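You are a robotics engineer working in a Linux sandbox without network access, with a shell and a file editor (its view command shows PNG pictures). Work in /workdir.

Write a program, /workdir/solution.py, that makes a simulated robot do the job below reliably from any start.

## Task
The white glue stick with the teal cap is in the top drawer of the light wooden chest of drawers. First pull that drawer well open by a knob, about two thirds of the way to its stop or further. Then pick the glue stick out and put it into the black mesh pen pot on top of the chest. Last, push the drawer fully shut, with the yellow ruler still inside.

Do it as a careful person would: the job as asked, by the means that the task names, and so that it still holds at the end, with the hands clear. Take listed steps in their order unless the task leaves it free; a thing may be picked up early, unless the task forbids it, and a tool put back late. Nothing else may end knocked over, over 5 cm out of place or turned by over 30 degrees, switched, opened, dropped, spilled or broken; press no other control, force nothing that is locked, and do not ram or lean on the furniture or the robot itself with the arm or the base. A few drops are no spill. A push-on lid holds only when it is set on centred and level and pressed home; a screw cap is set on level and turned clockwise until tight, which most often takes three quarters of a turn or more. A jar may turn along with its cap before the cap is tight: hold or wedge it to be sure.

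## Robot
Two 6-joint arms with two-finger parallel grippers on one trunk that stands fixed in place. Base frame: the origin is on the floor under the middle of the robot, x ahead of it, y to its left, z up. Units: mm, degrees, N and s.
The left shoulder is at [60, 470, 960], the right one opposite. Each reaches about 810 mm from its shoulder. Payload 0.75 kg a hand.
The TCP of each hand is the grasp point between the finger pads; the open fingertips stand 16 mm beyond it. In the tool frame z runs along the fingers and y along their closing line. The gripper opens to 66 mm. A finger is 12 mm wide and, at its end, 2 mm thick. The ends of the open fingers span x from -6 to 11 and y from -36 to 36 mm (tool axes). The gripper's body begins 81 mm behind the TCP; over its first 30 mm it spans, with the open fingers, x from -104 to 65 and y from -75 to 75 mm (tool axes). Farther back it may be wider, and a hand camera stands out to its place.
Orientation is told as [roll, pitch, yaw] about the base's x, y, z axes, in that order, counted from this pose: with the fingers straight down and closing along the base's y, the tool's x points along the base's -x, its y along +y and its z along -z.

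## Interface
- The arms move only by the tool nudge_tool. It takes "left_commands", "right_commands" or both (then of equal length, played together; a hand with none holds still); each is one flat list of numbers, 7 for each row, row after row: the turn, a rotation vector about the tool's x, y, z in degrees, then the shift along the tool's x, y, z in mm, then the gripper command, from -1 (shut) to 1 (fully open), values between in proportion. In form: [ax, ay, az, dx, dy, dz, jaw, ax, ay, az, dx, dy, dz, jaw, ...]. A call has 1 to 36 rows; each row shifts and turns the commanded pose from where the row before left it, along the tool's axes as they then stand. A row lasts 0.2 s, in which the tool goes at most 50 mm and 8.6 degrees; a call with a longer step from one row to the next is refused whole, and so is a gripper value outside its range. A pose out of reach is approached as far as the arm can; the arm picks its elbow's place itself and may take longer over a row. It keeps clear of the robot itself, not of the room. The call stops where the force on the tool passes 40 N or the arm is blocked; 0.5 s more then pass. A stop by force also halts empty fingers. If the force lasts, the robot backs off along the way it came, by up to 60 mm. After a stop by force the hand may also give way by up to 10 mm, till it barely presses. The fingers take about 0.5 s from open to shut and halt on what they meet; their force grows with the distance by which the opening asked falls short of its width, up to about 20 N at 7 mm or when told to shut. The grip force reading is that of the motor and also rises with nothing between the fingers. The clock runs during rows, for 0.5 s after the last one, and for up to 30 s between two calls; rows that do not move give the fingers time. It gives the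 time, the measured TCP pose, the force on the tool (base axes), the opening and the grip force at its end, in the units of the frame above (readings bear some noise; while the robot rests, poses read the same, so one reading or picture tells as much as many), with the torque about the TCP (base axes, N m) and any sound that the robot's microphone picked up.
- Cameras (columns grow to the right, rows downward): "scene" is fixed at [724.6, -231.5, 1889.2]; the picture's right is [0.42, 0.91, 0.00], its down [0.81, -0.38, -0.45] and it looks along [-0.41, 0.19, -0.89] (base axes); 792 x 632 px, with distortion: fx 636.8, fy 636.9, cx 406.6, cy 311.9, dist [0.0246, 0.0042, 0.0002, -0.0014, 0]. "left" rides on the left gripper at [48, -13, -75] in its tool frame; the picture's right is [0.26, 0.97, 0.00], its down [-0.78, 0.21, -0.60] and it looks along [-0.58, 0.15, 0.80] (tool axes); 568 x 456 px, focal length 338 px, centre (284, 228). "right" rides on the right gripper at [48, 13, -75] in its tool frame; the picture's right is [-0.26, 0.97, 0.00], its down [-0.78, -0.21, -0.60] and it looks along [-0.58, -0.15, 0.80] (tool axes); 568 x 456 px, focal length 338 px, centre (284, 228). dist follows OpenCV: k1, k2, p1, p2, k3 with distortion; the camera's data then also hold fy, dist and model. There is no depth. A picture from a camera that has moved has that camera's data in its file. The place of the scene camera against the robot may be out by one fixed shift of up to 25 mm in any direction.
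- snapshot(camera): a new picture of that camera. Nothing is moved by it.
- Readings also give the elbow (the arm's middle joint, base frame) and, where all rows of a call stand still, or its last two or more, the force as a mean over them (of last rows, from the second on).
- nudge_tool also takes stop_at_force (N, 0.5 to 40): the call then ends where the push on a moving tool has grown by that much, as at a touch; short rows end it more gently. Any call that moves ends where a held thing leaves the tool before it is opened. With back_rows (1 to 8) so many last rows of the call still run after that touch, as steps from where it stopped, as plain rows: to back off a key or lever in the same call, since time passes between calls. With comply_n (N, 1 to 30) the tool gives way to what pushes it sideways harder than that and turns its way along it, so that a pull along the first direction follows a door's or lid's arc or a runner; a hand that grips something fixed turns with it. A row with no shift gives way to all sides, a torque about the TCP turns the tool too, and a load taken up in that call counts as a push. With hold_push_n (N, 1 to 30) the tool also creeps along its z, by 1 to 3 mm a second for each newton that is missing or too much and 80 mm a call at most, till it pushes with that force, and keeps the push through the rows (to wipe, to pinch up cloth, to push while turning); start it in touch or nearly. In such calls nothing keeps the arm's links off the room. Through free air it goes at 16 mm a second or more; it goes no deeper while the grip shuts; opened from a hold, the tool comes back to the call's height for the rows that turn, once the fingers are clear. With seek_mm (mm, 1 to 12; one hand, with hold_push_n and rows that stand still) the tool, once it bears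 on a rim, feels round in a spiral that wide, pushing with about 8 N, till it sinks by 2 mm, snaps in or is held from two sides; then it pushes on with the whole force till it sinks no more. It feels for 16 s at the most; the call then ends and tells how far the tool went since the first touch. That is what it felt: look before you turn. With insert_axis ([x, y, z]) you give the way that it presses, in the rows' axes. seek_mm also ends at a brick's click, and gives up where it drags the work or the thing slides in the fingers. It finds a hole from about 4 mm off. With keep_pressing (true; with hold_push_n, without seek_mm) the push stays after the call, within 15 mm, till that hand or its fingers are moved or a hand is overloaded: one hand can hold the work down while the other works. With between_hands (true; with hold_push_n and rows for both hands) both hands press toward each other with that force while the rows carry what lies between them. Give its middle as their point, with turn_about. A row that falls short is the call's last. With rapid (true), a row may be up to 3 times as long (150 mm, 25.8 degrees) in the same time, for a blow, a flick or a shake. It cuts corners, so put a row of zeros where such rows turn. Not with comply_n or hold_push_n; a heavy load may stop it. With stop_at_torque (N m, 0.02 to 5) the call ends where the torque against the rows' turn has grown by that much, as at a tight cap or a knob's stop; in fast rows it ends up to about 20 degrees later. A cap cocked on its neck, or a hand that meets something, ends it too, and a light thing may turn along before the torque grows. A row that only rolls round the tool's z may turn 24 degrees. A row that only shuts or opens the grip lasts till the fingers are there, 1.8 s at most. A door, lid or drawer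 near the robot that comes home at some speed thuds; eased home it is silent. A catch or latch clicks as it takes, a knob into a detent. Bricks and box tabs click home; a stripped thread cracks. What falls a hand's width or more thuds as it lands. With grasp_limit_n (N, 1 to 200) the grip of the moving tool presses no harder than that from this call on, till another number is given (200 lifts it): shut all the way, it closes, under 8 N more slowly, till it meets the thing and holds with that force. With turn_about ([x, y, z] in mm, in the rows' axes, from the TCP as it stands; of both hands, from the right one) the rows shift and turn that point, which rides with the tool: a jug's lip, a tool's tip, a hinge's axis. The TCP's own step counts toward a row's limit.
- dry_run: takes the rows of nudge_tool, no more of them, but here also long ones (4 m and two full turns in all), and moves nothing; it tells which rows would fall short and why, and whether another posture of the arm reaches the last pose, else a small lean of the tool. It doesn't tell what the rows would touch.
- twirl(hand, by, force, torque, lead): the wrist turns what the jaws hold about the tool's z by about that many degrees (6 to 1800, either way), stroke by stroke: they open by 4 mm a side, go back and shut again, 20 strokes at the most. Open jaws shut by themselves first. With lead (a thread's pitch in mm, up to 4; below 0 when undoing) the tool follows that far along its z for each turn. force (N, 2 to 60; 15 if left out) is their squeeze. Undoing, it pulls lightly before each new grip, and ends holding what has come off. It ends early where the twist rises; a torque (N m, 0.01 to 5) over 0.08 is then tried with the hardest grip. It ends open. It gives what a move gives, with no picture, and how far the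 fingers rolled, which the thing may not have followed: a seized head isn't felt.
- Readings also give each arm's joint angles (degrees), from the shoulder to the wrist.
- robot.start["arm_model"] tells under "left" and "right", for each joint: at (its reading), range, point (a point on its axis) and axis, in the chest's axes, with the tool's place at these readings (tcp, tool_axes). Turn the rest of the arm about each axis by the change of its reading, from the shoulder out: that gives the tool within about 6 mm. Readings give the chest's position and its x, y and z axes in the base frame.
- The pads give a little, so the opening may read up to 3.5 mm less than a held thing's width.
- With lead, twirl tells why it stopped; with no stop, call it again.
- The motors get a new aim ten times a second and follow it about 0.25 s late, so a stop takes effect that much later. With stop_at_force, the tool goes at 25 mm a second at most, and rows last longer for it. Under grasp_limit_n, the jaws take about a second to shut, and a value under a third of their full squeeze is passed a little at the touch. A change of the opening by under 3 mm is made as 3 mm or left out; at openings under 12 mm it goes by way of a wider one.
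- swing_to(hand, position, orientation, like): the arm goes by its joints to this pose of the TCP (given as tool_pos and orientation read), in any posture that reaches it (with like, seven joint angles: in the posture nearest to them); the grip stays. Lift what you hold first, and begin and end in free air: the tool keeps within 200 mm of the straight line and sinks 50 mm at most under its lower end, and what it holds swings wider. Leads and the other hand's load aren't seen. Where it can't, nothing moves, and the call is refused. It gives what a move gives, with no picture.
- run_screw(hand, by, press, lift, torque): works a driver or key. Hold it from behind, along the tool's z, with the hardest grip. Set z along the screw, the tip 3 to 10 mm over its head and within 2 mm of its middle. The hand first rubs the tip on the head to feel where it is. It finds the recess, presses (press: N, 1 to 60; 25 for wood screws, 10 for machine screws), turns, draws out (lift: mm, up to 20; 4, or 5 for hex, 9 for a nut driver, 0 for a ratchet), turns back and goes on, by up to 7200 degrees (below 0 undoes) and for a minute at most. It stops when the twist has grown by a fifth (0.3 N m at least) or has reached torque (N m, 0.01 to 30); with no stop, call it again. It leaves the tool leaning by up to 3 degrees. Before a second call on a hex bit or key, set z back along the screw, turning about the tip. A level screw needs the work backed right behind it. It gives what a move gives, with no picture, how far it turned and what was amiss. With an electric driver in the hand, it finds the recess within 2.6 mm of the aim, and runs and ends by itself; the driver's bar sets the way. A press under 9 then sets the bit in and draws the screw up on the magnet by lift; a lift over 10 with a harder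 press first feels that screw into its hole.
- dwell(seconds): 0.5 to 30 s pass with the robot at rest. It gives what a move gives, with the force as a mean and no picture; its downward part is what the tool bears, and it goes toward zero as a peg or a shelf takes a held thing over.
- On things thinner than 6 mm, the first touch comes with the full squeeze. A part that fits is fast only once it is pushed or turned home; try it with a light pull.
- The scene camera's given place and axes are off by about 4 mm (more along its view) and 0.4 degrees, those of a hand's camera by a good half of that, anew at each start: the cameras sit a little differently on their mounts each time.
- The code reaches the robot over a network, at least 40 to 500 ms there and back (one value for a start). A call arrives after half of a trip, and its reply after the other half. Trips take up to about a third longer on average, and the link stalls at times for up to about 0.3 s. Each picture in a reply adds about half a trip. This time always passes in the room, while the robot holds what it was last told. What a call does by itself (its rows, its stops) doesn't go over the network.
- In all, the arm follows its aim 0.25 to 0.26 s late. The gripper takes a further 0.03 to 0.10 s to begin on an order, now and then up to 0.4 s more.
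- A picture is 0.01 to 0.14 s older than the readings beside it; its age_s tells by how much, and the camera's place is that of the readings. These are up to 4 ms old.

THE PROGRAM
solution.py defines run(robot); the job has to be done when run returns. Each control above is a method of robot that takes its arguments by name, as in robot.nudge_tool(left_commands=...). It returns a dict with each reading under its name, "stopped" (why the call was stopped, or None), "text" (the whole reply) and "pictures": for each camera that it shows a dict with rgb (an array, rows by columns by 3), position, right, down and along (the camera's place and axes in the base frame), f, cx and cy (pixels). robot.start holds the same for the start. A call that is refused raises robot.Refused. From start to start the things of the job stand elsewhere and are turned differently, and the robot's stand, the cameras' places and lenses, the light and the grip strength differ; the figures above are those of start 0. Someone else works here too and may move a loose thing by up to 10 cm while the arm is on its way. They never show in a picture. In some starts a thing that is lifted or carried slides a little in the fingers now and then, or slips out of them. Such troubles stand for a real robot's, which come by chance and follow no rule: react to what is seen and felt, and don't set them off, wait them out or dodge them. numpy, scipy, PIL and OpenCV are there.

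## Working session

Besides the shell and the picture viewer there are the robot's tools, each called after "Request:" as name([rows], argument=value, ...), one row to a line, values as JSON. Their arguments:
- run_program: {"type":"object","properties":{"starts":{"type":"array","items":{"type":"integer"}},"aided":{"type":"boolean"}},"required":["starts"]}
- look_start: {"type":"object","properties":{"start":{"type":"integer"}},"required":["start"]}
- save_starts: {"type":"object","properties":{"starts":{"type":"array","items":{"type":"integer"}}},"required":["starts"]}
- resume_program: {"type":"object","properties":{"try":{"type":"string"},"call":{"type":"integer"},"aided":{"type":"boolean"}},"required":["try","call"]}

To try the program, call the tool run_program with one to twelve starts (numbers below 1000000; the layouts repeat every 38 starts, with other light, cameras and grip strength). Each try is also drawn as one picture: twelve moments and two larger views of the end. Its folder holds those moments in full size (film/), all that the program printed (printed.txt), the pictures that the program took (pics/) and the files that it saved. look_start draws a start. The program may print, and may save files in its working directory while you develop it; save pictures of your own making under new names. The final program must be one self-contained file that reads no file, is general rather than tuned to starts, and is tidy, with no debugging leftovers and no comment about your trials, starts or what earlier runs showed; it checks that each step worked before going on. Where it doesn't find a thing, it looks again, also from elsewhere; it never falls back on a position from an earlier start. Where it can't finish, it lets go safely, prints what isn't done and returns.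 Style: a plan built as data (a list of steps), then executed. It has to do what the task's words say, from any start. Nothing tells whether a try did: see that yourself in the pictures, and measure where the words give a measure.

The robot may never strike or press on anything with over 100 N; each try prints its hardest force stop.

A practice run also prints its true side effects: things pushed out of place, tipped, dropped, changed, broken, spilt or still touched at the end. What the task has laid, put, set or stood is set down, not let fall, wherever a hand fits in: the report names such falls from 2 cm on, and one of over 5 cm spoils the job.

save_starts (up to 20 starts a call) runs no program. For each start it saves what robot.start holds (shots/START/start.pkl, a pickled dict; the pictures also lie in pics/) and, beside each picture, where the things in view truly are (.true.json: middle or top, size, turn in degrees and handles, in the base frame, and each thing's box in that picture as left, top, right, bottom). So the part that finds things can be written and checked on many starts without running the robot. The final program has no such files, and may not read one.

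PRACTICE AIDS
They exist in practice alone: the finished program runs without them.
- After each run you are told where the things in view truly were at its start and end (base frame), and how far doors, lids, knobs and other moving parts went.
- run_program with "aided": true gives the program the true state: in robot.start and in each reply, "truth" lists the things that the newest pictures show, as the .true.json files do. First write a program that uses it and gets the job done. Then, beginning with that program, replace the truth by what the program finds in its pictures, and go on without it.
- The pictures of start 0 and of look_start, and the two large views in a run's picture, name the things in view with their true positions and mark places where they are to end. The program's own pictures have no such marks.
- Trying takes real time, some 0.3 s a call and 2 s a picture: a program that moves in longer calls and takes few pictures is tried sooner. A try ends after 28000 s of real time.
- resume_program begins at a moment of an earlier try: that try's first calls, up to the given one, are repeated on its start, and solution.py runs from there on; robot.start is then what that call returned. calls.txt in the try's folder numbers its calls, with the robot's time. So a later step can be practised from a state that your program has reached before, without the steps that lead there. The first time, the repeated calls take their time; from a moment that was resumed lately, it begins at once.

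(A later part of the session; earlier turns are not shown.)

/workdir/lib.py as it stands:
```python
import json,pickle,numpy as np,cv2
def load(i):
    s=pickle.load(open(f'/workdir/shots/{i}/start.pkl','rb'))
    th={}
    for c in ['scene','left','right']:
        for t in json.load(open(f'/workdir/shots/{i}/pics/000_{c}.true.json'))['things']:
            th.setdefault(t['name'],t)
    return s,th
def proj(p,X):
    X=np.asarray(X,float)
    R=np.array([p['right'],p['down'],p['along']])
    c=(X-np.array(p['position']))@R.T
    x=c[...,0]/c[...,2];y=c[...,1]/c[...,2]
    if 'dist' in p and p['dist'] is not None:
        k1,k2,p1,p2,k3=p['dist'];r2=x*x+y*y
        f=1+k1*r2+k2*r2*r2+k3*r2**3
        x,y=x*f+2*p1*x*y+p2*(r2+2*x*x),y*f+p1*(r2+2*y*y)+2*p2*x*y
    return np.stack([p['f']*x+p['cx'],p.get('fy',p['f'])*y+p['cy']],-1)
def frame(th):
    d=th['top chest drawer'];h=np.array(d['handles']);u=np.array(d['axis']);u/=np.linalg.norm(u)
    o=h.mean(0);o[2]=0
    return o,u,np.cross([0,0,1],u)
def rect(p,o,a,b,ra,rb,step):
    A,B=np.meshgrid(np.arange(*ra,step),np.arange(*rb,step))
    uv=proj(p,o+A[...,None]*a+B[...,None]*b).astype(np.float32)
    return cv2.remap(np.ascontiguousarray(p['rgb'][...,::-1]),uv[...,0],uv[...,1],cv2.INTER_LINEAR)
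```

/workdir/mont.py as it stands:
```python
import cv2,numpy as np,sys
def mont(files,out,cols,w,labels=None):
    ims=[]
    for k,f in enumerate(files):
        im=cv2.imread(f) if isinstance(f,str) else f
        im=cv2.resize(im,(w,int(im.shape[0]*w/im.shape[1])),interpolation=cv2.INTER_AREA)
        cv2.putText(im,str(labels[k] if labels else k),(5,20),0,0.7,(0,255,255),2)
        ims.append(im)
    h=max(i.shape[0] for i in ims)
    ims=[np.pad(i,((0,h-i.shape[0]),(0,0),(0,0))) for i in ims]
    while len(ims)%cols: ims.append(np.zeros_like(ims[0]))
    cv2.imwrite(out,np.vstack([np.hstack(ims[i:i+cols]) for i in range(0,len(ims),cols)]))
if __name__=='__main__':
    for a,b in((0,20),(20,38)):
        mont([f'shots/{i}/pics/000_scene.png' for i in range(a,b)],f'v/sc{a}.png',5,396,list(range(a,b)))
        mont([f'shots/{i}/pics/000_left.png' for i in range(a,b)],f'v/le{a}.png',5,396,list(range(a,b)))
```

View /workdir/v/a.png

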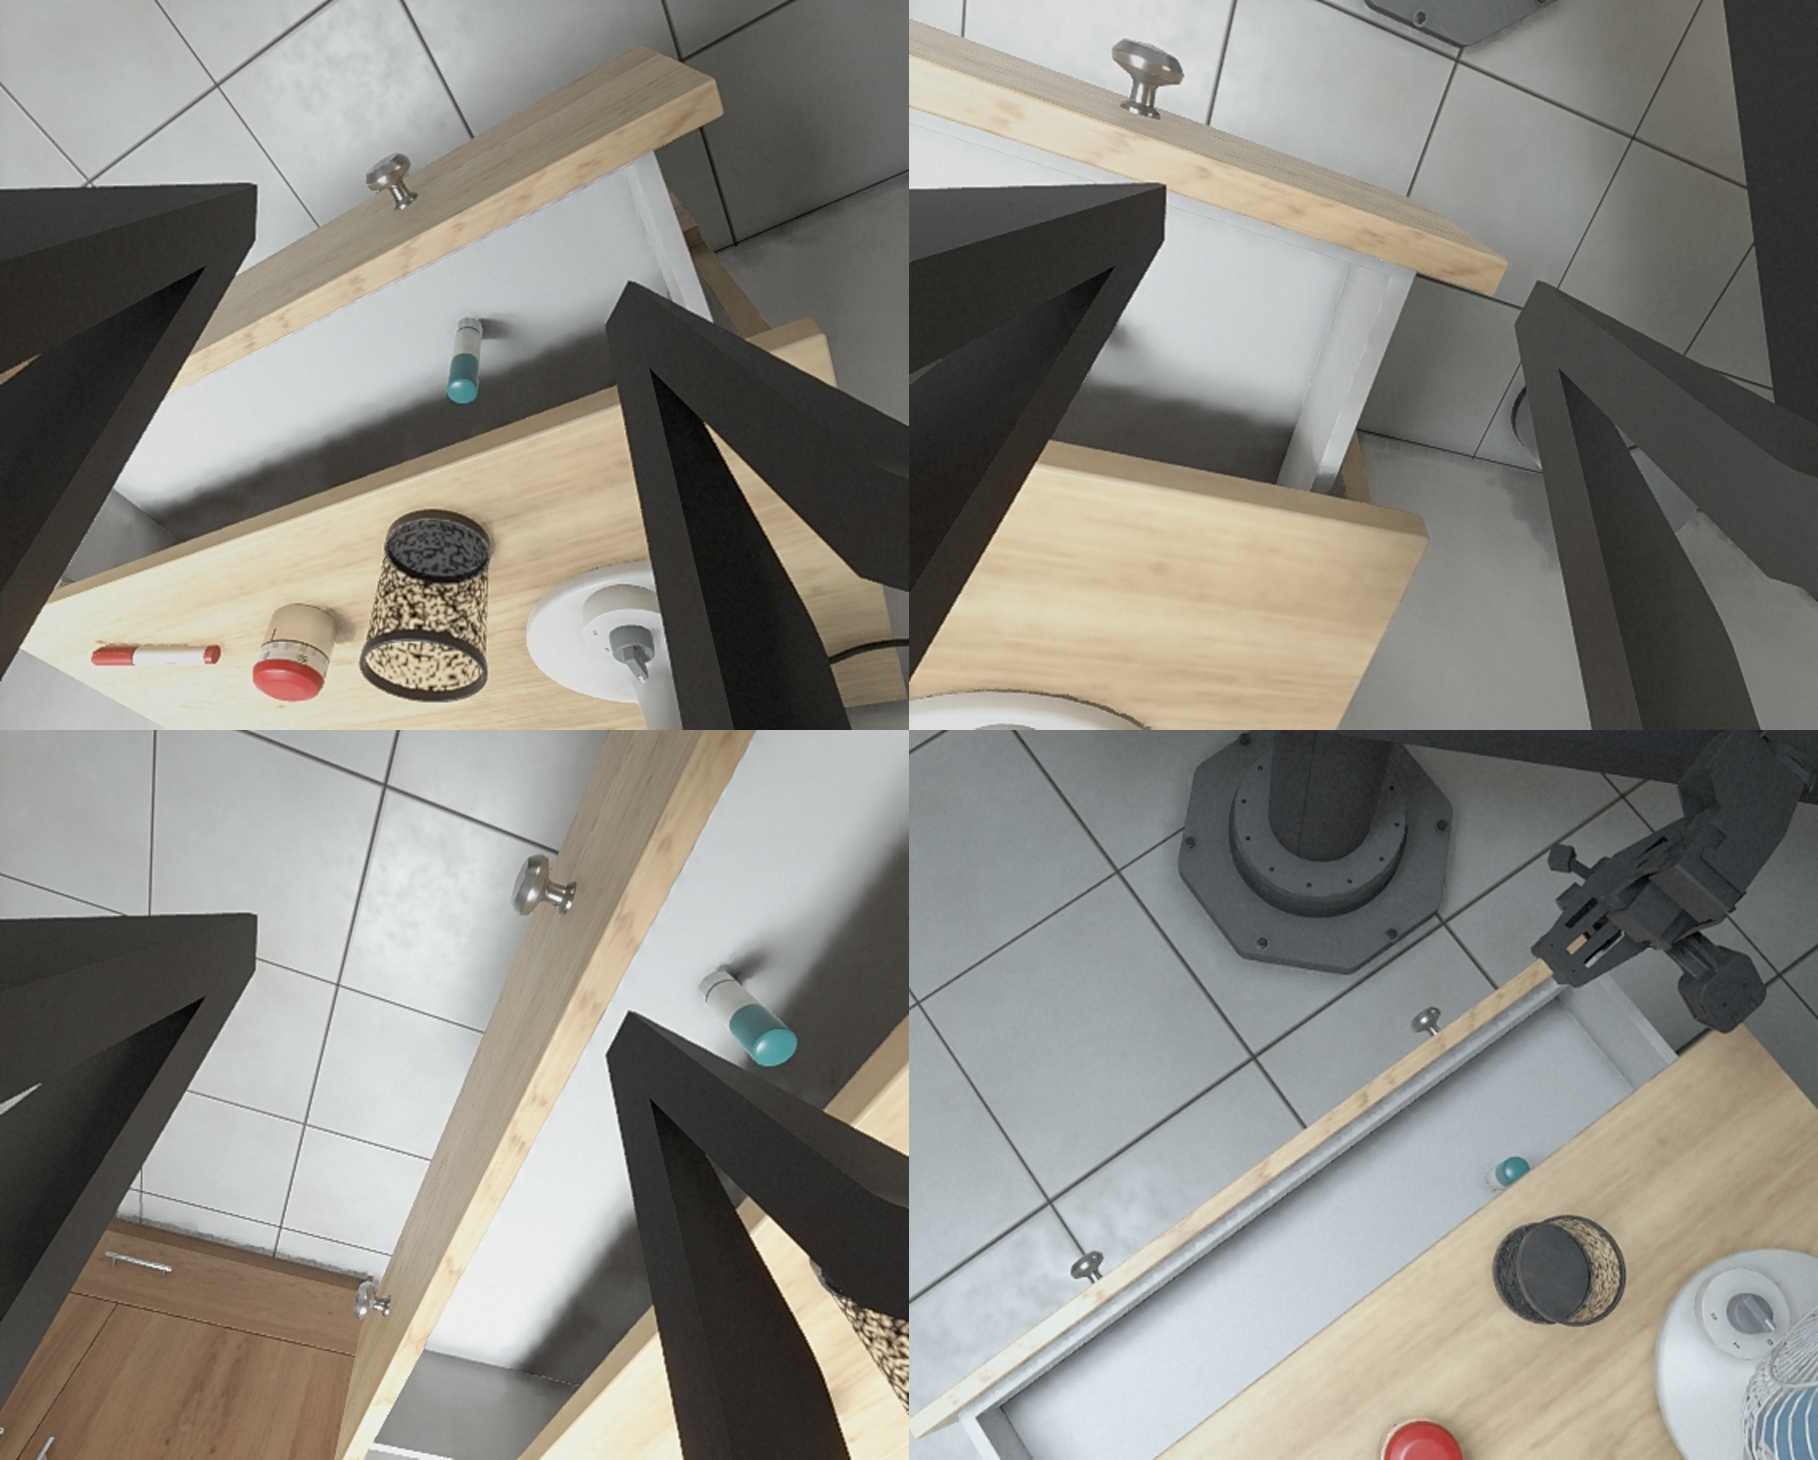

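```bash
cd /workdir; cat > fit.py <<'E'
import numpy as np,cv2
from scipy.spatial.transform import Rotation as Rot
from scipy import ndimage as ndi
from lib import proj
D=dict(top_u=-13,top_back=-463,top_v=400,slab_z=878,face_u=-25,board=18,face_v=392,face_hi=873,face_lo=689,pitch=188,
       side_v=352,side_t=12,side_hi=835,floor=730,knob_u=0,knob_r=16.5,knob_v=201,body_v=392)
def boxes(d,t):
    return np.array([
     [[d['top_back'],-d['top_v'],d['slab_z']],[d['top_u'],d['top_v'],900]],
     [[d['top_back'],-d['body_v'],0],[d['face_u']-d['board'],d['body_v'],d['slab_z']]],
     [[d['face_u']-d['board']+t,-d['face_v'],d['face_lo']],[d['face_u']+t,d['face_v'],d['face_hi']]],
     [[d['face_u']-d['board'],-d['face_v'],125],[d['face_u'],d['face_v'],d['face_hi']-d['pitch']]],
     [[-400,-d['side_v'],d['floor']-10],[d['face_u']-d['board']+t,d['side_v'],d['floor']]],
     [[-400,-d['side_v'],d['floor']],[d['face_u']-d['board']+t,-d['side_v']+d['side_t'],d['side_hi']]],
     [[-400,d['side_v']-d['side_t'],d['floor']],[d['face_u']-d['board']+t,d['side_v'],d['side_hi']]]],float)
def curves(d,t):
    S=[];f=d['face_u'];V=d['face_v'];T=d['top_v']
    def L(a,b,n): S.append(np.linspace(a,b,n))
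    L((d['top_u'],-T,900),(d['top_u'],T,900),200);L((d['top_u'],-T,d['slab_z']),(d['top_u'],T,d['slab_z']),200)
    L((d['top_back'],-T,900),(d['top_back'],T,900),100)
    L((f+t,-V,d['face_hi']),(f+t,V,d['face_hi']),200);L((f+t,-V,d['face_lo']),(f+t,V,d['face_lo']),200)
    L((f+t-d['board'],-V,d['face_hi']),(f+t-d['board'],V,d['face_hi']),200)
    for k in (1,2): L((f,-V,d['face_lo']-k*d['pitch']),(f,V,d['face_lo']-k*d['pitch']),100)
    for s in(-1,1):
        L((d['top_u'],s*T,900),(d['top_back'],s*T,900),110)
        L((d['top_u'],s*T,900),(d['top_u'],s*T,d['slab_z']),8)
        L((f+t,s*V,d['face_lo']),(f+t,s*V,d['face_hi']),50)
        L((f+t,s*V,d['face_hi']),(f+t-d['board'],s*V,d['face_hi']),8)
        L((f,s*V,125),(f,s*V,d['face_hi']-d['pitch']),100)
        L((-13,s*d['side_v'],d['side_hi']),(max(f+t-d['board'],-12),s*d['side_v'],d['side_hi']),40 if t>60 else 0)
        a=np.linspace(0,2*np.pi,40,endpoint=False)
        for k in range(3): S.append(np.column_stack([0*a+d['knob_u']+(t if k==0 else 0),s*d['knob_v']+d['knob_r']*np.cos(a),786-k*d['pitch']+d['knob_r']*np.sin(a)]))
    S=[s for s in S if len(s)]
    return np.vstack(S),np.vstack([np.gradient(s,axis=0) for s in S]),np.concatenate([np.full(len(s),i) for i,s in enumerate(S)])
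def hidden(X,c,B):
    r=c-X;r=np.where(np.abs(r)<1e-6,1e-6,r)
    t0=(B[None,:,0]+.7-X[:,None])/r[:,None];t1=(B[None,:,1]-.7-X[:,None])/r[:,None]
    a=np.minimum(t0,t1).max(2);b=np.maximum(t0,t1).min(2)
    return ((a<b)&(b>0)&(a<1)).any(1)
class Cam:
    def __init__(s,p,C=None,R=None):
        s.p=p;s.C=np.array(p['position'],float) if C is None else C
        if R is None:
            U,_,Vt=np.linalg.svd(np.array([p['right'],p['down'],p['along']]));R=U@Vt
        s.R=R
    def moved(s,x,pivot=100):
        Q=Rot.from_rotvec(np.radians(x[:3])).as_matrix();P=s.C-s.R[2]*pivot
        return Cam(s.p,P+Q@(s.C-P)+x[3:6],s.R@Q.T)
    def into(s,o,A): return Cam(s.p,A.T@(s.C-o),s.R@A)
    def proj(s,X):
        return proj({**s.p,'position':s.C,'right':s.R[0],'down':s.R[1],'along':s.R[2]},X)
class Img:
    def __init__(s,rgb,fingers=True):
        f=cv2.GaussianBlur(rgb.astype(np.float32),(0,0),1.0);S=f.sum(2)+40
        ch=[np.log(S),3*(f[...,0]-f[...,2])/S]
        s.g=np.stack([np.stack([cv2.Sobel(c,-1,1,0)/8,cv2.Sobel(c,-1,0,1)/8],-1) for c in ch],2)
        s.h,s.w=S.shape;s.ok=np.ones(S.shape,bool)
        if fingers:
            dark=cv2.morphologyEx(((f.max(2)<75)&(np.abs(f[...,0]-f[...,2])<14)).astype(np.uint8),cv2.MORPH_OPEN,np.ones((9,9)))
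            s.ok=cv2.dilate(dark,np.ones((9,9)))==0
        s.bins=[]
        for a in np.arange(12)*np.pi/12:
            n=np.array([np.cos(a),np.sin(a)],np.float32);e=s.strength(s.g,n)*s.ok
            s.bins.append(e.astype(np.float32))
    @staticmethod
    def strength(g,n):
        gn=np.linalg.norm(g[...,0]*n[...,0:1]+g[...,1]*n[...,1:2],axis=-1);gt=np.linalg.norm(g[...,1]*n[...,0:1]-g[...,0]*n[...,1:2],axis=-1)
        e=np.maximum(gn-2*gt-.006,0);return e/(e+.03)
    def blurred(s,r):
        k=cv2.getStructuringElement(cv2.MORPH_ELLIPSE,(r+1,r+1))
        return np.stack([cv2.GaussianBlur(cv2.dilate(cv2.GaussianBlur(b,(0,0),1.5),k),(0,0),r/2) for b in s.bins])
def select(cam,img,X,T,B,margin=0,gap=7):
    z=(X-cam.C)@cam.R[2];uv=cam.proj(X)
    ok=(z>30)&(uv[:,0]>-margin)&(uv[:,0]<img.w+margin)&(uv[:,1]>-margin)&(uv[:,1]<img.h+margin)
    idx=np.flatnonzero(ok);idx=idx[~hidden(X[idx],cam.C,B)]
    keep=[];last=np.array([1e9,1e9])
    for i in idx:
        if np.abs(uv[i]-last).max()>=gap: keep.append(i);last=uv[i]
    return np.array(keep,int)
def normals(cam,X,T):
    uv=cam.proj(X);t=cam.proj(X+.05*T)-uv;t/=np.linalg.norm(t,axis=1,keepdims=True)+1e-12
    return uv,np.column_stack([-t[:,1],t[:,0]])
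def match(cam,img,X,T,reach):
    uv,n=normals(cam,X,T);o=np.arange(-reach,reach+.1,.5)
    P=(uv[:,None]+o[None,:,None]*n[:,None]).astype(np.float32)
    g=cv2.remap(img.g.reshape(img.h,img.w,4),P[...,0],P[...,1],cv2.INTER_LINEAR).reshape(len(X),len(o),2,2)
    ok=cv2.remap(img.ok.astype(np.uint8),P[...,0],P[...,1],cv2.INTER_NEAREST)
    e=img.strength(g,n[:,None])*ok
    pk=np.zeros_like(e);pk[:,1:-1]=e[:,1:-1]*(e[:,1:-1]>=e[:,2:])*(e[:,1:-1]>e[:,:-2])
    j=(pk*np.exp(-.5*(o/(.6*reach))**2)).argmax(1);r=np.arange(len(X))
    return uv+o[j][:,None]*n,n,pk[r,j],o[j]
def refine(cam0,x,img,X,T,B,sig,reaches=(14,10,7,5,4,3,3)):
    x=x.copy()
    for reach in reaches:
        cam=cam0.moved(x);i=select(cam,img,X,T,B)
        if len(i)<10: return x,-9
        m,n,w,off=match(cam,img,X[i],T[i],reach)
        base=cam.proj(X[i]);J=np.stack([((cam0.moved(x+.01*e).proj(X[i])-base)*n).sum(1)/.01 for e in np.eye(6)],1)
        dx=np.zeros(6)
        for _ in range(3):
            W=w/(1+((off-J@dx)/(reach/3))**2)/max(1.5,reach/2)**2
            dx=np.linalg.solve(J.T@(J*W[:,None])+np.diag(1/sig**2),J.T@(W*off)-x/sig**2)
        x+=dx
    cam=cam0.moved(x);i=select(cam,img,X,T,B);m,n,w,off=match(cam,img,X[i],T[i],3)
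    uv=cam.proj(X[i]).astype(int);vis=img.ok[uv[:,1].clip(0,img.h-1),uv[:,0].clip(0,img.w-1)]
    return x,((w*np.exp(-.5*(off/1.5)**2))-.1*vis).sum()-.5*((x/sig)**2).sum()
def fit(cam0,img,X,T,B,sig=np.array([3.5,3.5,3.5,8,8,8]),N=3000,keep=12):
    rng=np.random.default_rng(0);i=select(cam0,img,X,T,B,60,12)
    uv,n=normals(cam0,X[i],T[i]);b=np.round(np.arctan2(n[:,1],n[:,0])/np.pi*12).astype(int)%12
    J=np.stack([(cam0.moved(e).proj(X[i])-cam0.moved(-e).proj(X[i]))/2 for e in np.eye(6)],-1)
    xs=rng.normal(size=(N,6))*sig
    for r,spread in((12,.3),(6,.12),(4,0)):
        M=img.blurred(r);P=np.round(uv+np.einsum('pak,nk->npa',J,xs)).astype(int)
        ins=(P[...,0]>=0)&(P[...,0]<img.w)&(P[...,1]>=0)&(P[...,1]<img.h)
        sc=(M[b,P[...,1].clip(0,img.h-1),P[...,0].clip(0,img.w-1)]*ins).sum(1)-.5*((xs/sig)**2).sum(1)
        o=np.argsort(-sc)
        if spread: xs=np.repeat(xs[o[:N//30]],30,0)+rng.normal(size=(N,6))*sig*spread
    xs=xs[o[:300]];c=[]
    for x in xs:
        if all(np.sqrt((((J@(x-y))*n).sum(1)**2).mean())>4 for y in c): c.append(x)
        if len(c)==keep: break
    return max((refine(cam0,x,img,X,T,B,sig,(8,6,4,3,3)) for x in c),key=lambda a:a[1])
def draw(cam,rgb,X,T,B,img):
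    im=np.ascontiguousarray(rgb[...,::-1]).copy()
    for p in cam.proj(X[select(cam,img,X,T,B,0,5)]): cv2.circle(im,tuple(np.round(p).astype(int)),1,(0,0,255),-1)
    return im
E
cat > t5.py <<'E'
from lib import *
from kin import *
from fit import *
from mont import mont
import time
s,th=load(4);o,u,v=frame(th);A=np.column_stack([u,v,[0,0,1]])
items=[(s['pictures']['left'],0)]
for f in('runs/005_start4/probe1.pkl','runs/006_start4/probe.pkl'):
    for r in pickle.load(open(f,'rb')):
        if 'left' in r['pictures']: items.append((r['pictures']['left'],[x['now'] for x in r['truth'] if x['name']=='top chest drawer'][0]))
ims=[];out=[]
for k,(p,t) in enumerate(items):
    if k in(6,8,10,11,12,13,14,22,23,24): continue
    t0=time.time();cam=Cam(p).into(o,A);img=Img(p['rgb']);X,T,_=curves(D,t);B=boxes(D,t)
    x,sc=fit(cam,img,X,T,B);print(k,t,x.round(1),round(sc,1),round(time.time()-t0,1));ims.append(draw(cam.moved(x),p['rgb'],X,T,B,img));out.append((p,t,o,A,x))
pickle.dump(out,open('fits4.pkl','wb'))
mont(ims,'v/a.png',4,480)
E
python3 t5.py
```

```text
0 0 [  1.8  -3.2  -0.3  -3.1 -10.4   7.5] 102.3 0.4
1 0.0 [  0.3  -4.    0.2   4.4 -11.    6.1] 37.7 0.3
2 0.0 [-0.  -3.6  2.2  3.2 -5.  -1.2] 94.7 0.4
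3 0.0 [ 0.3 -3.9  2.   1.8 -7.9  1.5] 54.8 0.4
4 0.0 [  0.8  -4.3   1.5   1.  -10.7   3.1] 39.4 0.3
5 0.0 [ 0.6 -5.1  1.8 -1.7 -9.2  6.2] 38.0 0.3
7 0.0 [ 0.5 -5.2  1.6 -1.8 -8.8  6.5] 38.8 0.3
9 -0.0 [-0.1 -5.2  2.5 -2.7 -5.2  5.8] 27.0 0.3
15 156.0 [ 0.  -3.4  2.6 -3.6 -2.  -1.8] 34.0 0.3
16 156.0 [-0.5 -3.6  1.8 -1.1 -5.1 -1. ] 44.7 0.3
17 156.0 [-0.3 -3.9 -0.3  6.7 -4.7  9.8] 71.5 0.3
18 156.0 [ 2.2 -3.3  0.7 -6.6  2.8  5.7] 108.4 0.4
19 156.0 [ 2.1 -3.4  0.2 -8.   3.   0.4] 105.5 0.4
20 156.0 [ 1.8 -3.2  0.  -7.9 -5.2  4. ] 111.6 0.5
21 156.0 [ 2.6 -2.6  1.2 -5.7 -7.4  7.1] 81.9 0.3
```

View /workdir/v/a.png

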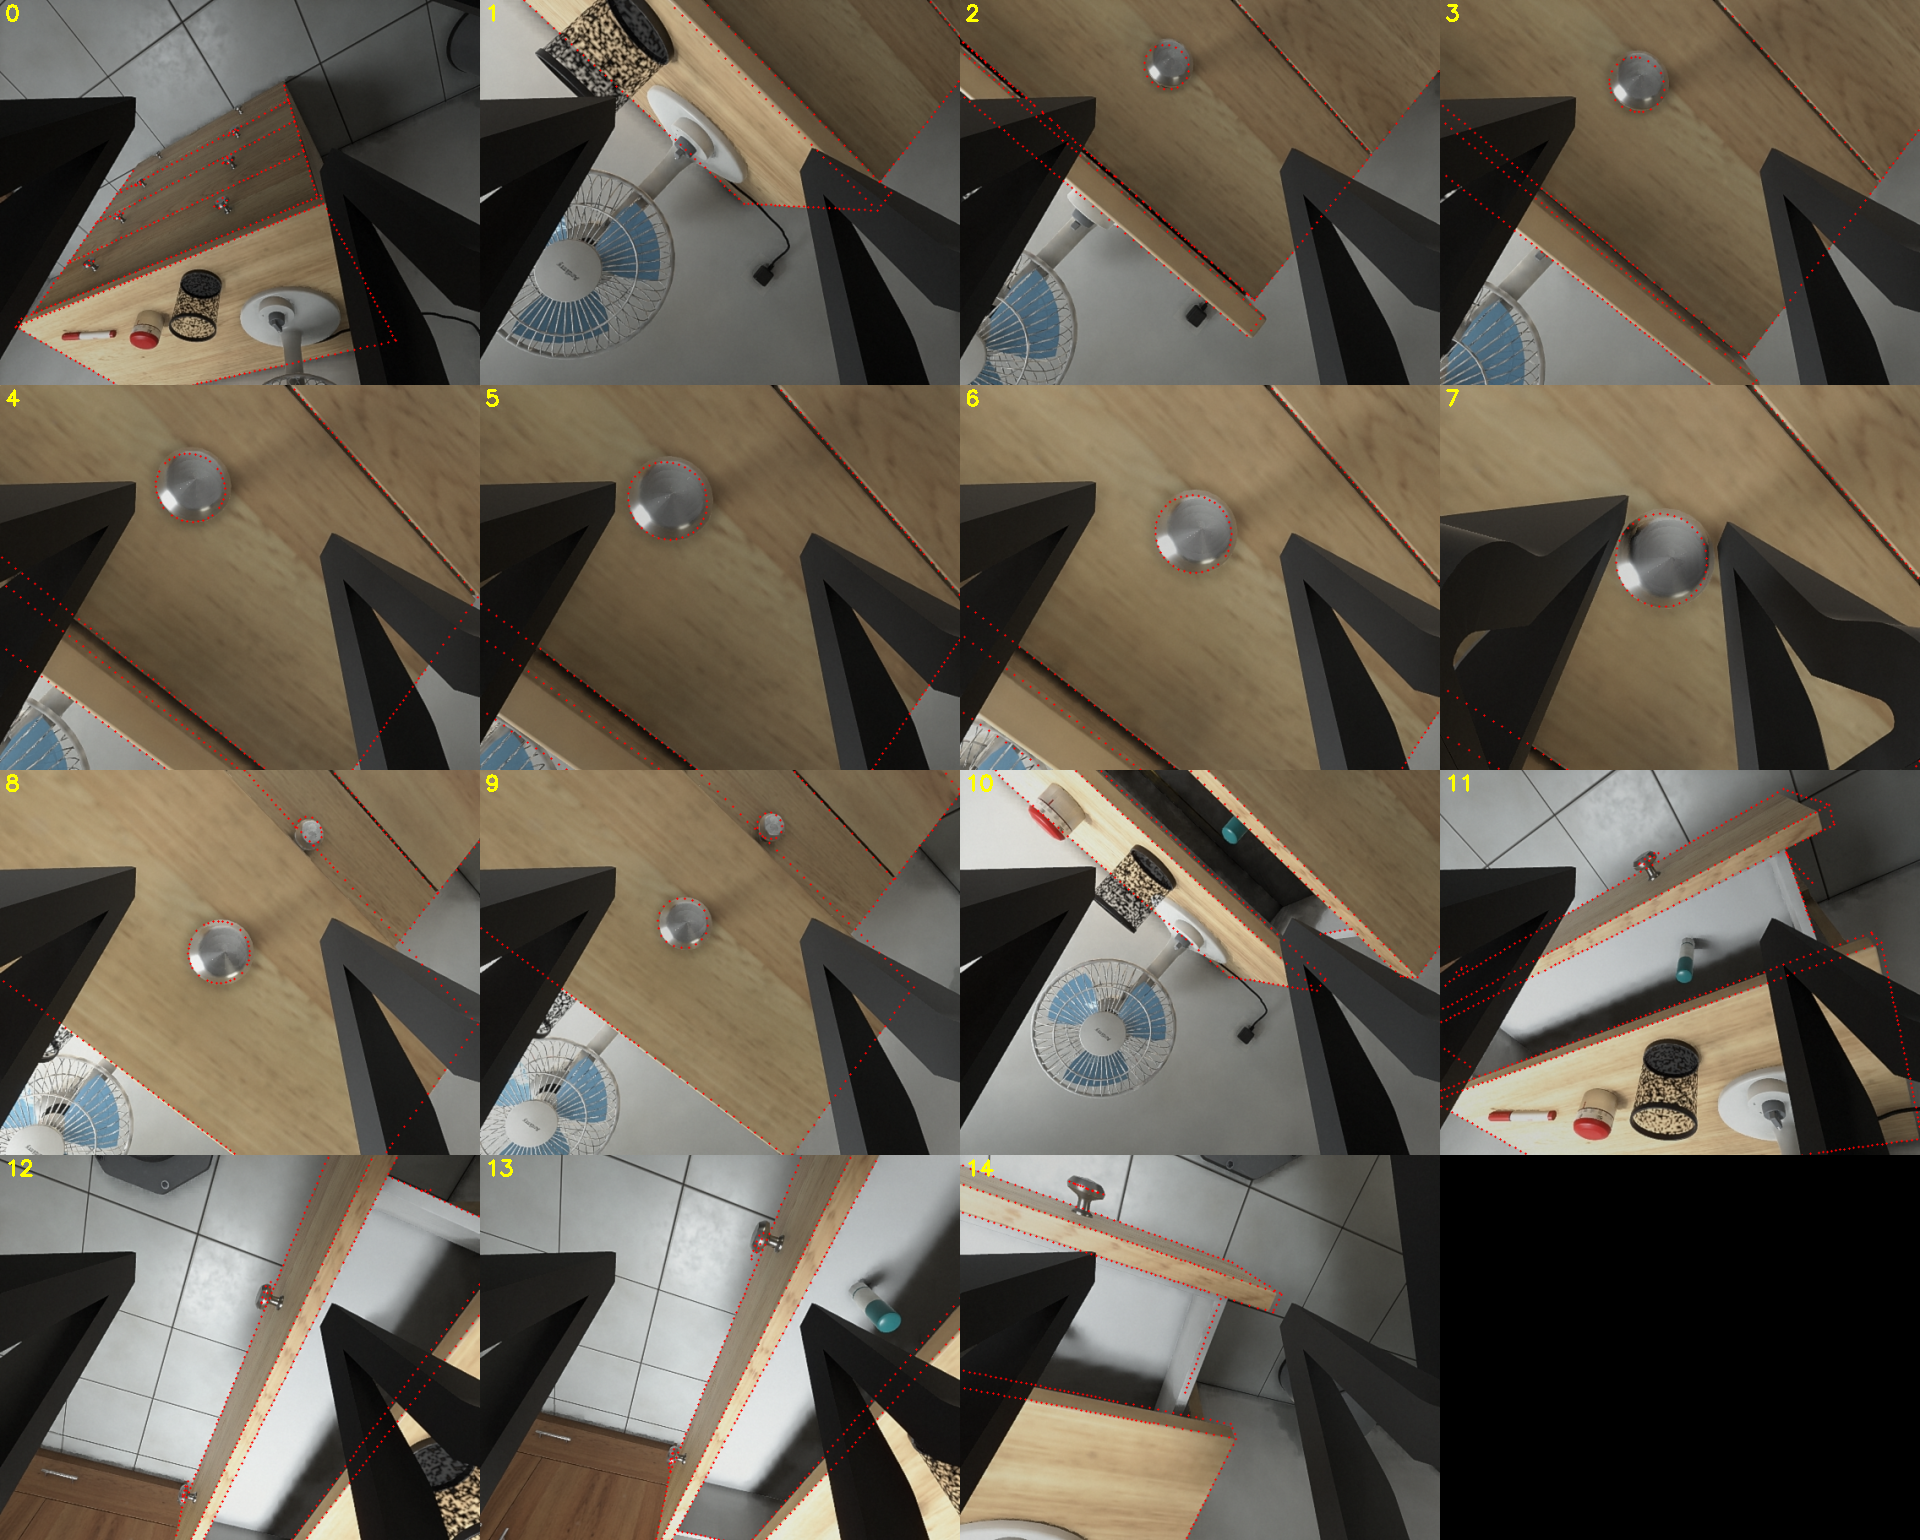

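```bash
cd /workdir; cat > t6.py <<'E'
from lib import *
from kin import *
from fit import *
from mont import mont
data=pickle.load(open('fits4.pkl','rb'))
V=[]
for p,t,o,A,x in data: V.append(dict(cam=Cam(p).into(o,A),img=Img(p['rgb']),t=t,x=x,sig=np.array([3.5,3.5,3.5,8,8,8]),p=p,w=1.5))
for i in range(38):
    s,th=load(i);o,u,v=frame(th);A=np.column_stack([u,v,[0,0,1]])
    for c in('scene','right' if i==28 else 'left'):
        p=s['pictures'][c];sig=np.array([.4,.4,.4,14,14,14]) if c=='scene' else np.array([3.5,3.5,3.5,8,8,8])
        e=dict(cam=Cam(p).into(o,A),img=Img(p['rgb']),t=0,sig=sig,p=p,w=.5,name=(i,c),o=o,A=A)
        e['x'],sc=fit(e['cam'],e['img'],*curves(D,0)[:2],boxes(D,0),sig);e['img'].bins=None;V.append(e)
keys=['top_u','top_back','top_v','slab_z','face_u','board','face_v','face_hi','face_lo','side_v','side_hi','knob_r']
d=dict(D);d['knob_r']=17.5;d['side_v']=358;d['face_v']=387
for it,reach in enumerate((7,7,6,5,5,4,4,3,3,3)):
    H=np.eye(len(keys))*.05;g=np.zeros(len(keys))
    for e in V:
        X,T,_=curves(d,e['t']);B=boxes(d,e['t']);e['x'],e['sc']=refine(e['cam'],e['x'],e['img'],X,T,B,e['sig'],(reach,reach))
        cam=e['cam'].moved(e['x']);i=select(cam,e['img'],X,T,B);m,n,w,off=match(cam,e['img'],X[i],T[i],reach);base=cam.proj(X[i])
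        Jx=np.stack([((e['cam'].moved(e['x']+.01*k).proj(X[i])-base)*n).sum(1)/.01 for k in np.eye(6)],1)
        Jd=np.stack([((cam.proj(curves({**d,k:d[k]+.01},e['t'])[0][i])-base)*n).sum(1)/.01 for k in keys],1)
        W=e['w']*w/(1+(off/(reach/2))**2)
        Hxx=Jx.T@(Jx*W[:,None])+np.diag(1/e['sig']**2);Hxd=Jx.T@(Jd*W[:,None]);gx=Jx.T@(W*off)-e['x']/e['sig']**2
        H+=Jd.T@(Jd*W[:,None])-Hxd.T@np.linalg.solve(Hxx,Hxd);g+=Jd.T@(W*off)-Hxd.T@np.linalg.solve(Hxx,gx)
    for k,dd in zip(keys,np.linalg.solve(H,g)): d[k]+=dd
    print({k:round(float(d[k]),1) for k in keys},round(sum(e['sc'] for e in V)))
for e in V: print(e.get('name',''),e['x'].round(1).tolist(),round(e['sc']),end=' | ')
pickle.dump([(e['name'],e['x'],e['o'],e['A'],e['sc']) for e in V if 'name' in e],open('startfits.pkl','wb'))
mont([draw(e['cam'].moved(e['x']),e['p']['rgb'],*curves(d,e['t'])[:2],boxes(d,e['t']),e['img']) for e in [V[k] for k in(2,5,8,11,12,14)]],'v/a.png',3,650)
E
python3 t6.py
```

```text
{'top_u': -12.3, 'top_back': -463.6, 'top_v': 400.3, 'slab_z': 879.4, 'face_u': -24.9, 'board': 17.7, 'face_v': 387.8, 'face_hi': 874.3, 'face_lo': 690.4, 'side_v': 359.4, 'side_hi': 837.0, 'knob_r': 17.5} 5742
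{'top_u': -11.6, 'top_back': -463.5, 'top_v': 400.1, 'slab_z': 881.3, 'face_u': -25.0, 'board': 17.6, 'face_v': 387.7, 'face_hi': 874.8, 'face_lo': 691.9, 'side_v': 359.8, 'side_hi': 836.5, 'knob_r': 17.4} 5901
{'top_u': -11.1, 'top_back': -462.7, 'top_v': 399.8, 'slab_z': 881.6, 'face_u': -24.9, 'board': 17.5, 'face_v': 387.5, 'face_hi': 875.1, 'face_lo': 692.5, 'side_v': 359.6, 'side_hi': 837.2, 'knob_r': 17.5} 6080
{'top_u': -10.5, 'top_back': -461.7, 'top_v': 399.5, 'slab_z': 881.7, 'face_u': -24.6, 'board': 17.4, 'face_v': 387.1, 'face_hi': 875.4, 'face_lo': 692.6, 'side_v': 359.2, 'side_hi': 837.3, 'knob_r': 17.6} 6110
{'top_u': -9.9, 'top_back': -461.1, 'top_v': 399.6, 'slab_z': 881.9, 'face_u': -24.2, 'board': 17.4, 'face_v': 387.2, 'face_hi': 875.6, 'face_lo': 692.5, 'side_v': 359.5, 'side_hi': 837.0, 'knob_r': 17.7} 6108
{'top_u': -9.5, 'top_back': -460.6, 'top_v': 399.9, 'slab_z': 882.0, 'face_u': -23.6, 'board': 17.4, 'face_v': 387.4, 'face_hi': 875.7, 'face_lo': 692.6, 'side_v': 359.7, 'side_hi': 835.5, 'knob_r': 17.9} 6153
{'top_u': -9.2, 'top_back': -460.1, 'top_v': 399.8, 'slab_z': 882.1, 'face_u': -23.3, 'board': 17.4, 'face_v': 387.3, 'face_hi': 875.8, 'face_lo': 692.6, 'side_v': 359.9, 'side_hi': 834.3, 'knob_r': 17.9} 6174
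{'top_u': -9.0, 'top_back': -459.6, 'top_v': 399.7, 'slab_z': 882.1, 'face_u': -23.0, 'board': 17.4, 'face_v': 387.0, 'face_hi': 875.8, 'face_lo': 692.8, 'side_v': 359.7, 'side_hi': 834.1, 'knob_r': 18.1} 6171
{'top_u': -8.8, 'top_back': -459.1, 'top_v': 399.5, 'slab_z': 882.1, 'face_u': -22.6, 'board': 17.5, 'face_v': 386.8, 'face_hi': 875.8, 'face_lo': 693.0, 'side_v': 359.2, 'side_hi': 835.2, 'knob_r': 18.2} 6170
{'top_u': -8.7, 'top_back': -458.8, 'top_v': 399.4, 'slab_z': 882.1, 'face_u': -22.5, 'board': 17.5, 'face_v': 386.7, 'face_hi': 875.8, 'face_lo': 693.3, 'side_v': 359.2, 'side_hi': 834.8, 'knob_r': 18.2} 6179
 [1.9, -3.1, -0.1, -0.8, -4.8, 3.4] 116 |  [0.2, -4.1, 0.4, 3.0, -6.4, 7.4] 53 |  [-0.1, -3.7, 0.7, 7.0, -10.7, 2.5] 105 |  [0.3, -3.6, 1.8, 3.5, -5.3, 1.9] 68 |  [0.7, -4.5, 2.7, 0.4, -5.9, 6.7] 53 |  [0.5, -5.2, 1.9, 1.4, -9.1, 9.2] 56 |  [0.6, -5.2, 1.7, 1.3, -8.3, 9.1] 53 |  [-0.0, -5.6, 2.5, -1.2, -4.4, 9.0] 27 |  [-0.4, -3.1, 1.4, 2.6, -5.4, -1.5] 42 |  [-0.9, -3.3, 0.8, 2.8, -8.0, -0.4] 47 |  [-0.3, -3.7, -0.3, -2.0, -10.0, 3.3] 74 |  [2.8, -3.3, 0.4, -7.2, -10.4, 0.4] 110 |  [2.1, -3.5, 0.2, -8.7, -5.2, -3.2] 105 |  [2.2, -3.4, -0.1, -8.7, 0.4, -0.4] 115 |  [2.8, -2.6, 1.2, -3.8, -10.0, 4.3] 92 | (0, 'scene') [0.1, 0.2, -0.1, 8.6, 4.9, -3.8] 40 | (0, 'left') [-0.7, 2.2, -0.3, 10.7, 3.6, -1.0] 70 | (1, 'scene') [0.2, -0.2, -0.1, 11.3, 0.5, 6.8] 56 | (1, 'left') [-1.8, -1.1, 1.9, -4.4, 1.3, 2.9] 44 | (2, 'scene') [0.1, -0.1, -0.0, -3.3, 3.4, 2.9] 36 | (2, 'left') [0.2, -1.8, 3.3, 1.3, 3.1, 1.6] 44 | (3, 'scene') [0.1, -0.1, -0.1, -1.0, 6.1, 11.5] 48 | (3, 'left') [1.1, -1.8, -1.6, -5.2, -4.6, 3.2] 45 | (4, 'scene') [0.5, -1.9, -0.0, -21.3, 25.4, -12.8] 70 | (4, 'left') [1.9, -3.1, -0.1, -0.8, -4.8, 3.4] 116 | (5, 'scene') [-0.2, 0.0, 0.1, 0.3, -9.8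, 2.4] 67 | (5, 'left') [-0.3, -4.4, -0.8, -6.2, -3.7, 8.9] 88 | (6, 'scene') [-0.0, 0.1, -0.1, -3.5, 3.4, 10.9] 53 | (6, 'left') [0.8, 1.2, 2.2, 8.3, 4.5, -2.6] 83 | (7, 'scene') [0.0, -0.1, 0.2, -1.3, 4.1, -3.0] 39 | (7, 'left') [-1.4, 3.8, 1.4, 10.9, 7.3, -4.3] 72 | (8, 'scene') [-0.0, -0.0, -0.0, -8.3, -3.0, -0.7] 106 | (8, 'left') [-0.3, -0.8, 1.7, -1.4, 0.4, 2.3] 80 | (9, 'scene') [0.1, 0.3, 0.3, 6.7, 8.8, -0.8] 48 | (9, 'left') [-2.6, 0.5, -0.9, -10.5, 1.2, 2.0] 71 | (10, 'scene') [0.2, -0.1, 0.0, -0.1, 8.4, 2.8] 83 | (10, 'left') [0.2, -2.2, -0.2, -1.3, -2.1, 3.8] 86 | (11, 'scene') [-0.2, -0.2, -0.1, 2.4, -12.1, 5.0] 58 | (11, 'left') [0.9, 1.9, 2.0, 10.2, -4.8, 2.7] 52 | (12, 'scene') [-0.0, 0.0, -0.0, 9.2, 0.9, -2.5] 34 | (12, 'left') [0.3, 1.7, -3.5, 6.5, -6.3, -1.5] 59 | (13, 'scene') [-0.1, -0.4, -0.2, -16.8, -9.7, 16.2] 108 | (13, 'left') [0.2, -1.6, -2.6, -1.0, -11.7, 4.2] 87 | (14, 'scene') [0.0, 0.4, -0.1, 8.5, -7.4, 8.1] 42 | (14, 'left') [-0.1, 3.0, 2.9, 9.4, 4.7, -5.4] 59 | (15, 'scene') [-0.2, -0.1, 0.1, -8.0, -11.6, -0.4] 85 | (15, 'left') [-2.0, -2.9, -1.3, -13.5, -2.9, 3.3] 74 | (16, 'scene') [-0.1, 0.4, -0.4, -5.4, -7.2, 11.7] 47 | (16, 'left') [2.8, -2.8, 0.3, 7.3, -8.3, 1.6] 45 | (17, 'scene') [0.1, 0.2, -0.3, 12.3, -3.5, 1.6] 59 | (17, 'left') [-0.1, -1.1, -2.0, -3.5, -5.3, 7.7] 75 | (18, 'scene') [-0.1, -0.3, -0.1, -0.4, -2.3, 2.6] 50 | (18, 'left') [-1.3, 0.6, -0.2, -0.1, 3.2, -1.8] 67 | (19, 'scene') [0.1, -0.1, 0.0, -1.5, 7.1, 3.0] 78 | (19, 'left') [0.6, 3.5, -0.5, 11.8, 1.2, -6.2] 67 | (20, 'scene') [-0.1, -0.0, -0.1, 13.7, -2.6, -2.9] 57 | (20, 'left') [-1.6, 0.7, -0.5, -2.7, 2.7, -1.4] 81 | (21, 'scene') [-0.2, -0.2, 0.0, 10.6, -9.4, 4.5] 114 | (21, 'left') [0.8, 0.2, -2.8, 4.0, -7.8, -1.6] 57 | (22, 'scene') [0.1, -0.1, 0.1, -0.9, 2.8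, -2.1] 31 | (22, 'left') [-0.7, -1.5, 1.2, -3.9, -3.3, 5.3] 64 | (23, 'scene') [0.2, 0.4, 0.2, 8.0, -0.7, -4.5] 34 | (23, 'left') [0.8, -1.4, 0.3, 3.1, -1.0, -4.7] 71 | (24, 'scene') [0.1, -1.1, 0.1, -15.4, 3.1, 1.3] 64 | (24, 'left') [-0.3, -3.1, 0.9, 0.8, -5.3, 10.4] 73 | (25, 'scene') [0.3, -0.1, 0.1, -4.4, 11.0, 14.7] 81 | (25, 'left') [-3.1, -0.8, -0.4, -10.6, 4.4, 3.7] 59 | (26, 'scene') [-0.1, -0.1, -0.2, 6.6, -4.0, 1.5] 42 | (26, 'left') [0.8, 1.0, -3.6, 2.6, -2.8, -5.0] 80 | (27, 'scene') [0.0, 0.0, -0.4, 9.2, -0.5, 9.1] 87 | (27, 'left') [1.4, 1.3, 0.0, 13.8, -1.5, -2.7] 68 | (28, 'scene') [0.3, -0.2, -0.3, 7.9, 6.7, 8.1] 58 | (28, 'right') [3.2, 2.1, 1.7, 5.6, -3.1, -4.2] 86 | (29, 'scene') [-0.2, -0.1, -0.3, 12.9, -12.4, 9.0] 91 | (29, 'left') [-0.6, 3.3, 3.3, 10.7, 2.3, -1.7] 55 | (30, 'scene') [-0.1, 0.2, -0.1, -0.5, -2.5, 0.8] 56 | (30, 'left') [-0.8, 3.1, -2.0, 8.1, 0.1, -9.3] 76 | (31, 'scene') [0.0, -0.7, 0.0, -22.3, -0.9, 1.3] 62 | (31, 'left') [2.4, -1.6, 0.6, 5.0, -3.7, -0.6] 98 | (32, 'scene') [-0.3, -0.1, -0.2, 0.7, -5.6, -6.7] 74 | (32, 'left') [-0.5, 1.2, -3.3, 1.9, -5.7, -1.4] 65 | (33, 'scene') [0.1, -0.1, 0.1, -6.2, 0.7, 9.2] 48 | (33, 'left') [-1.2, -1.7, 2.5, -3.1, 2.1, 2.8] 80 | (34, 'scene') [-0.1, -0.2, -0.3, 1.8, -8.5, 11.2] 47 | (34, 'left') [0.7, 4.2, -2.3, 10.8, -3.2, -8.8] 71 | (35, 'scene') [0.1, -1.1, -0.2, -26.6, 1.5, 12.7] 94 | (35, 'left') [1.0, 3.1, 1.3, 11.3, 2.0, -6.2] 76 | (36, 'scene') [0.1, 0.0, -0.2, -3.5, 2.8, -18.8] 72 | (36, 'left') [0.9, -2.3, -1.0, -1.4, -5.9, 7.6] 75 | (37, 'scene') [-0.1, 0.0, -0.0, -4.6, -7.1, 3.9] 52 | (37, 'left') [1.3, 1.5, 1.3, 11.1, -0.5, -2.5] 74 | 
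```

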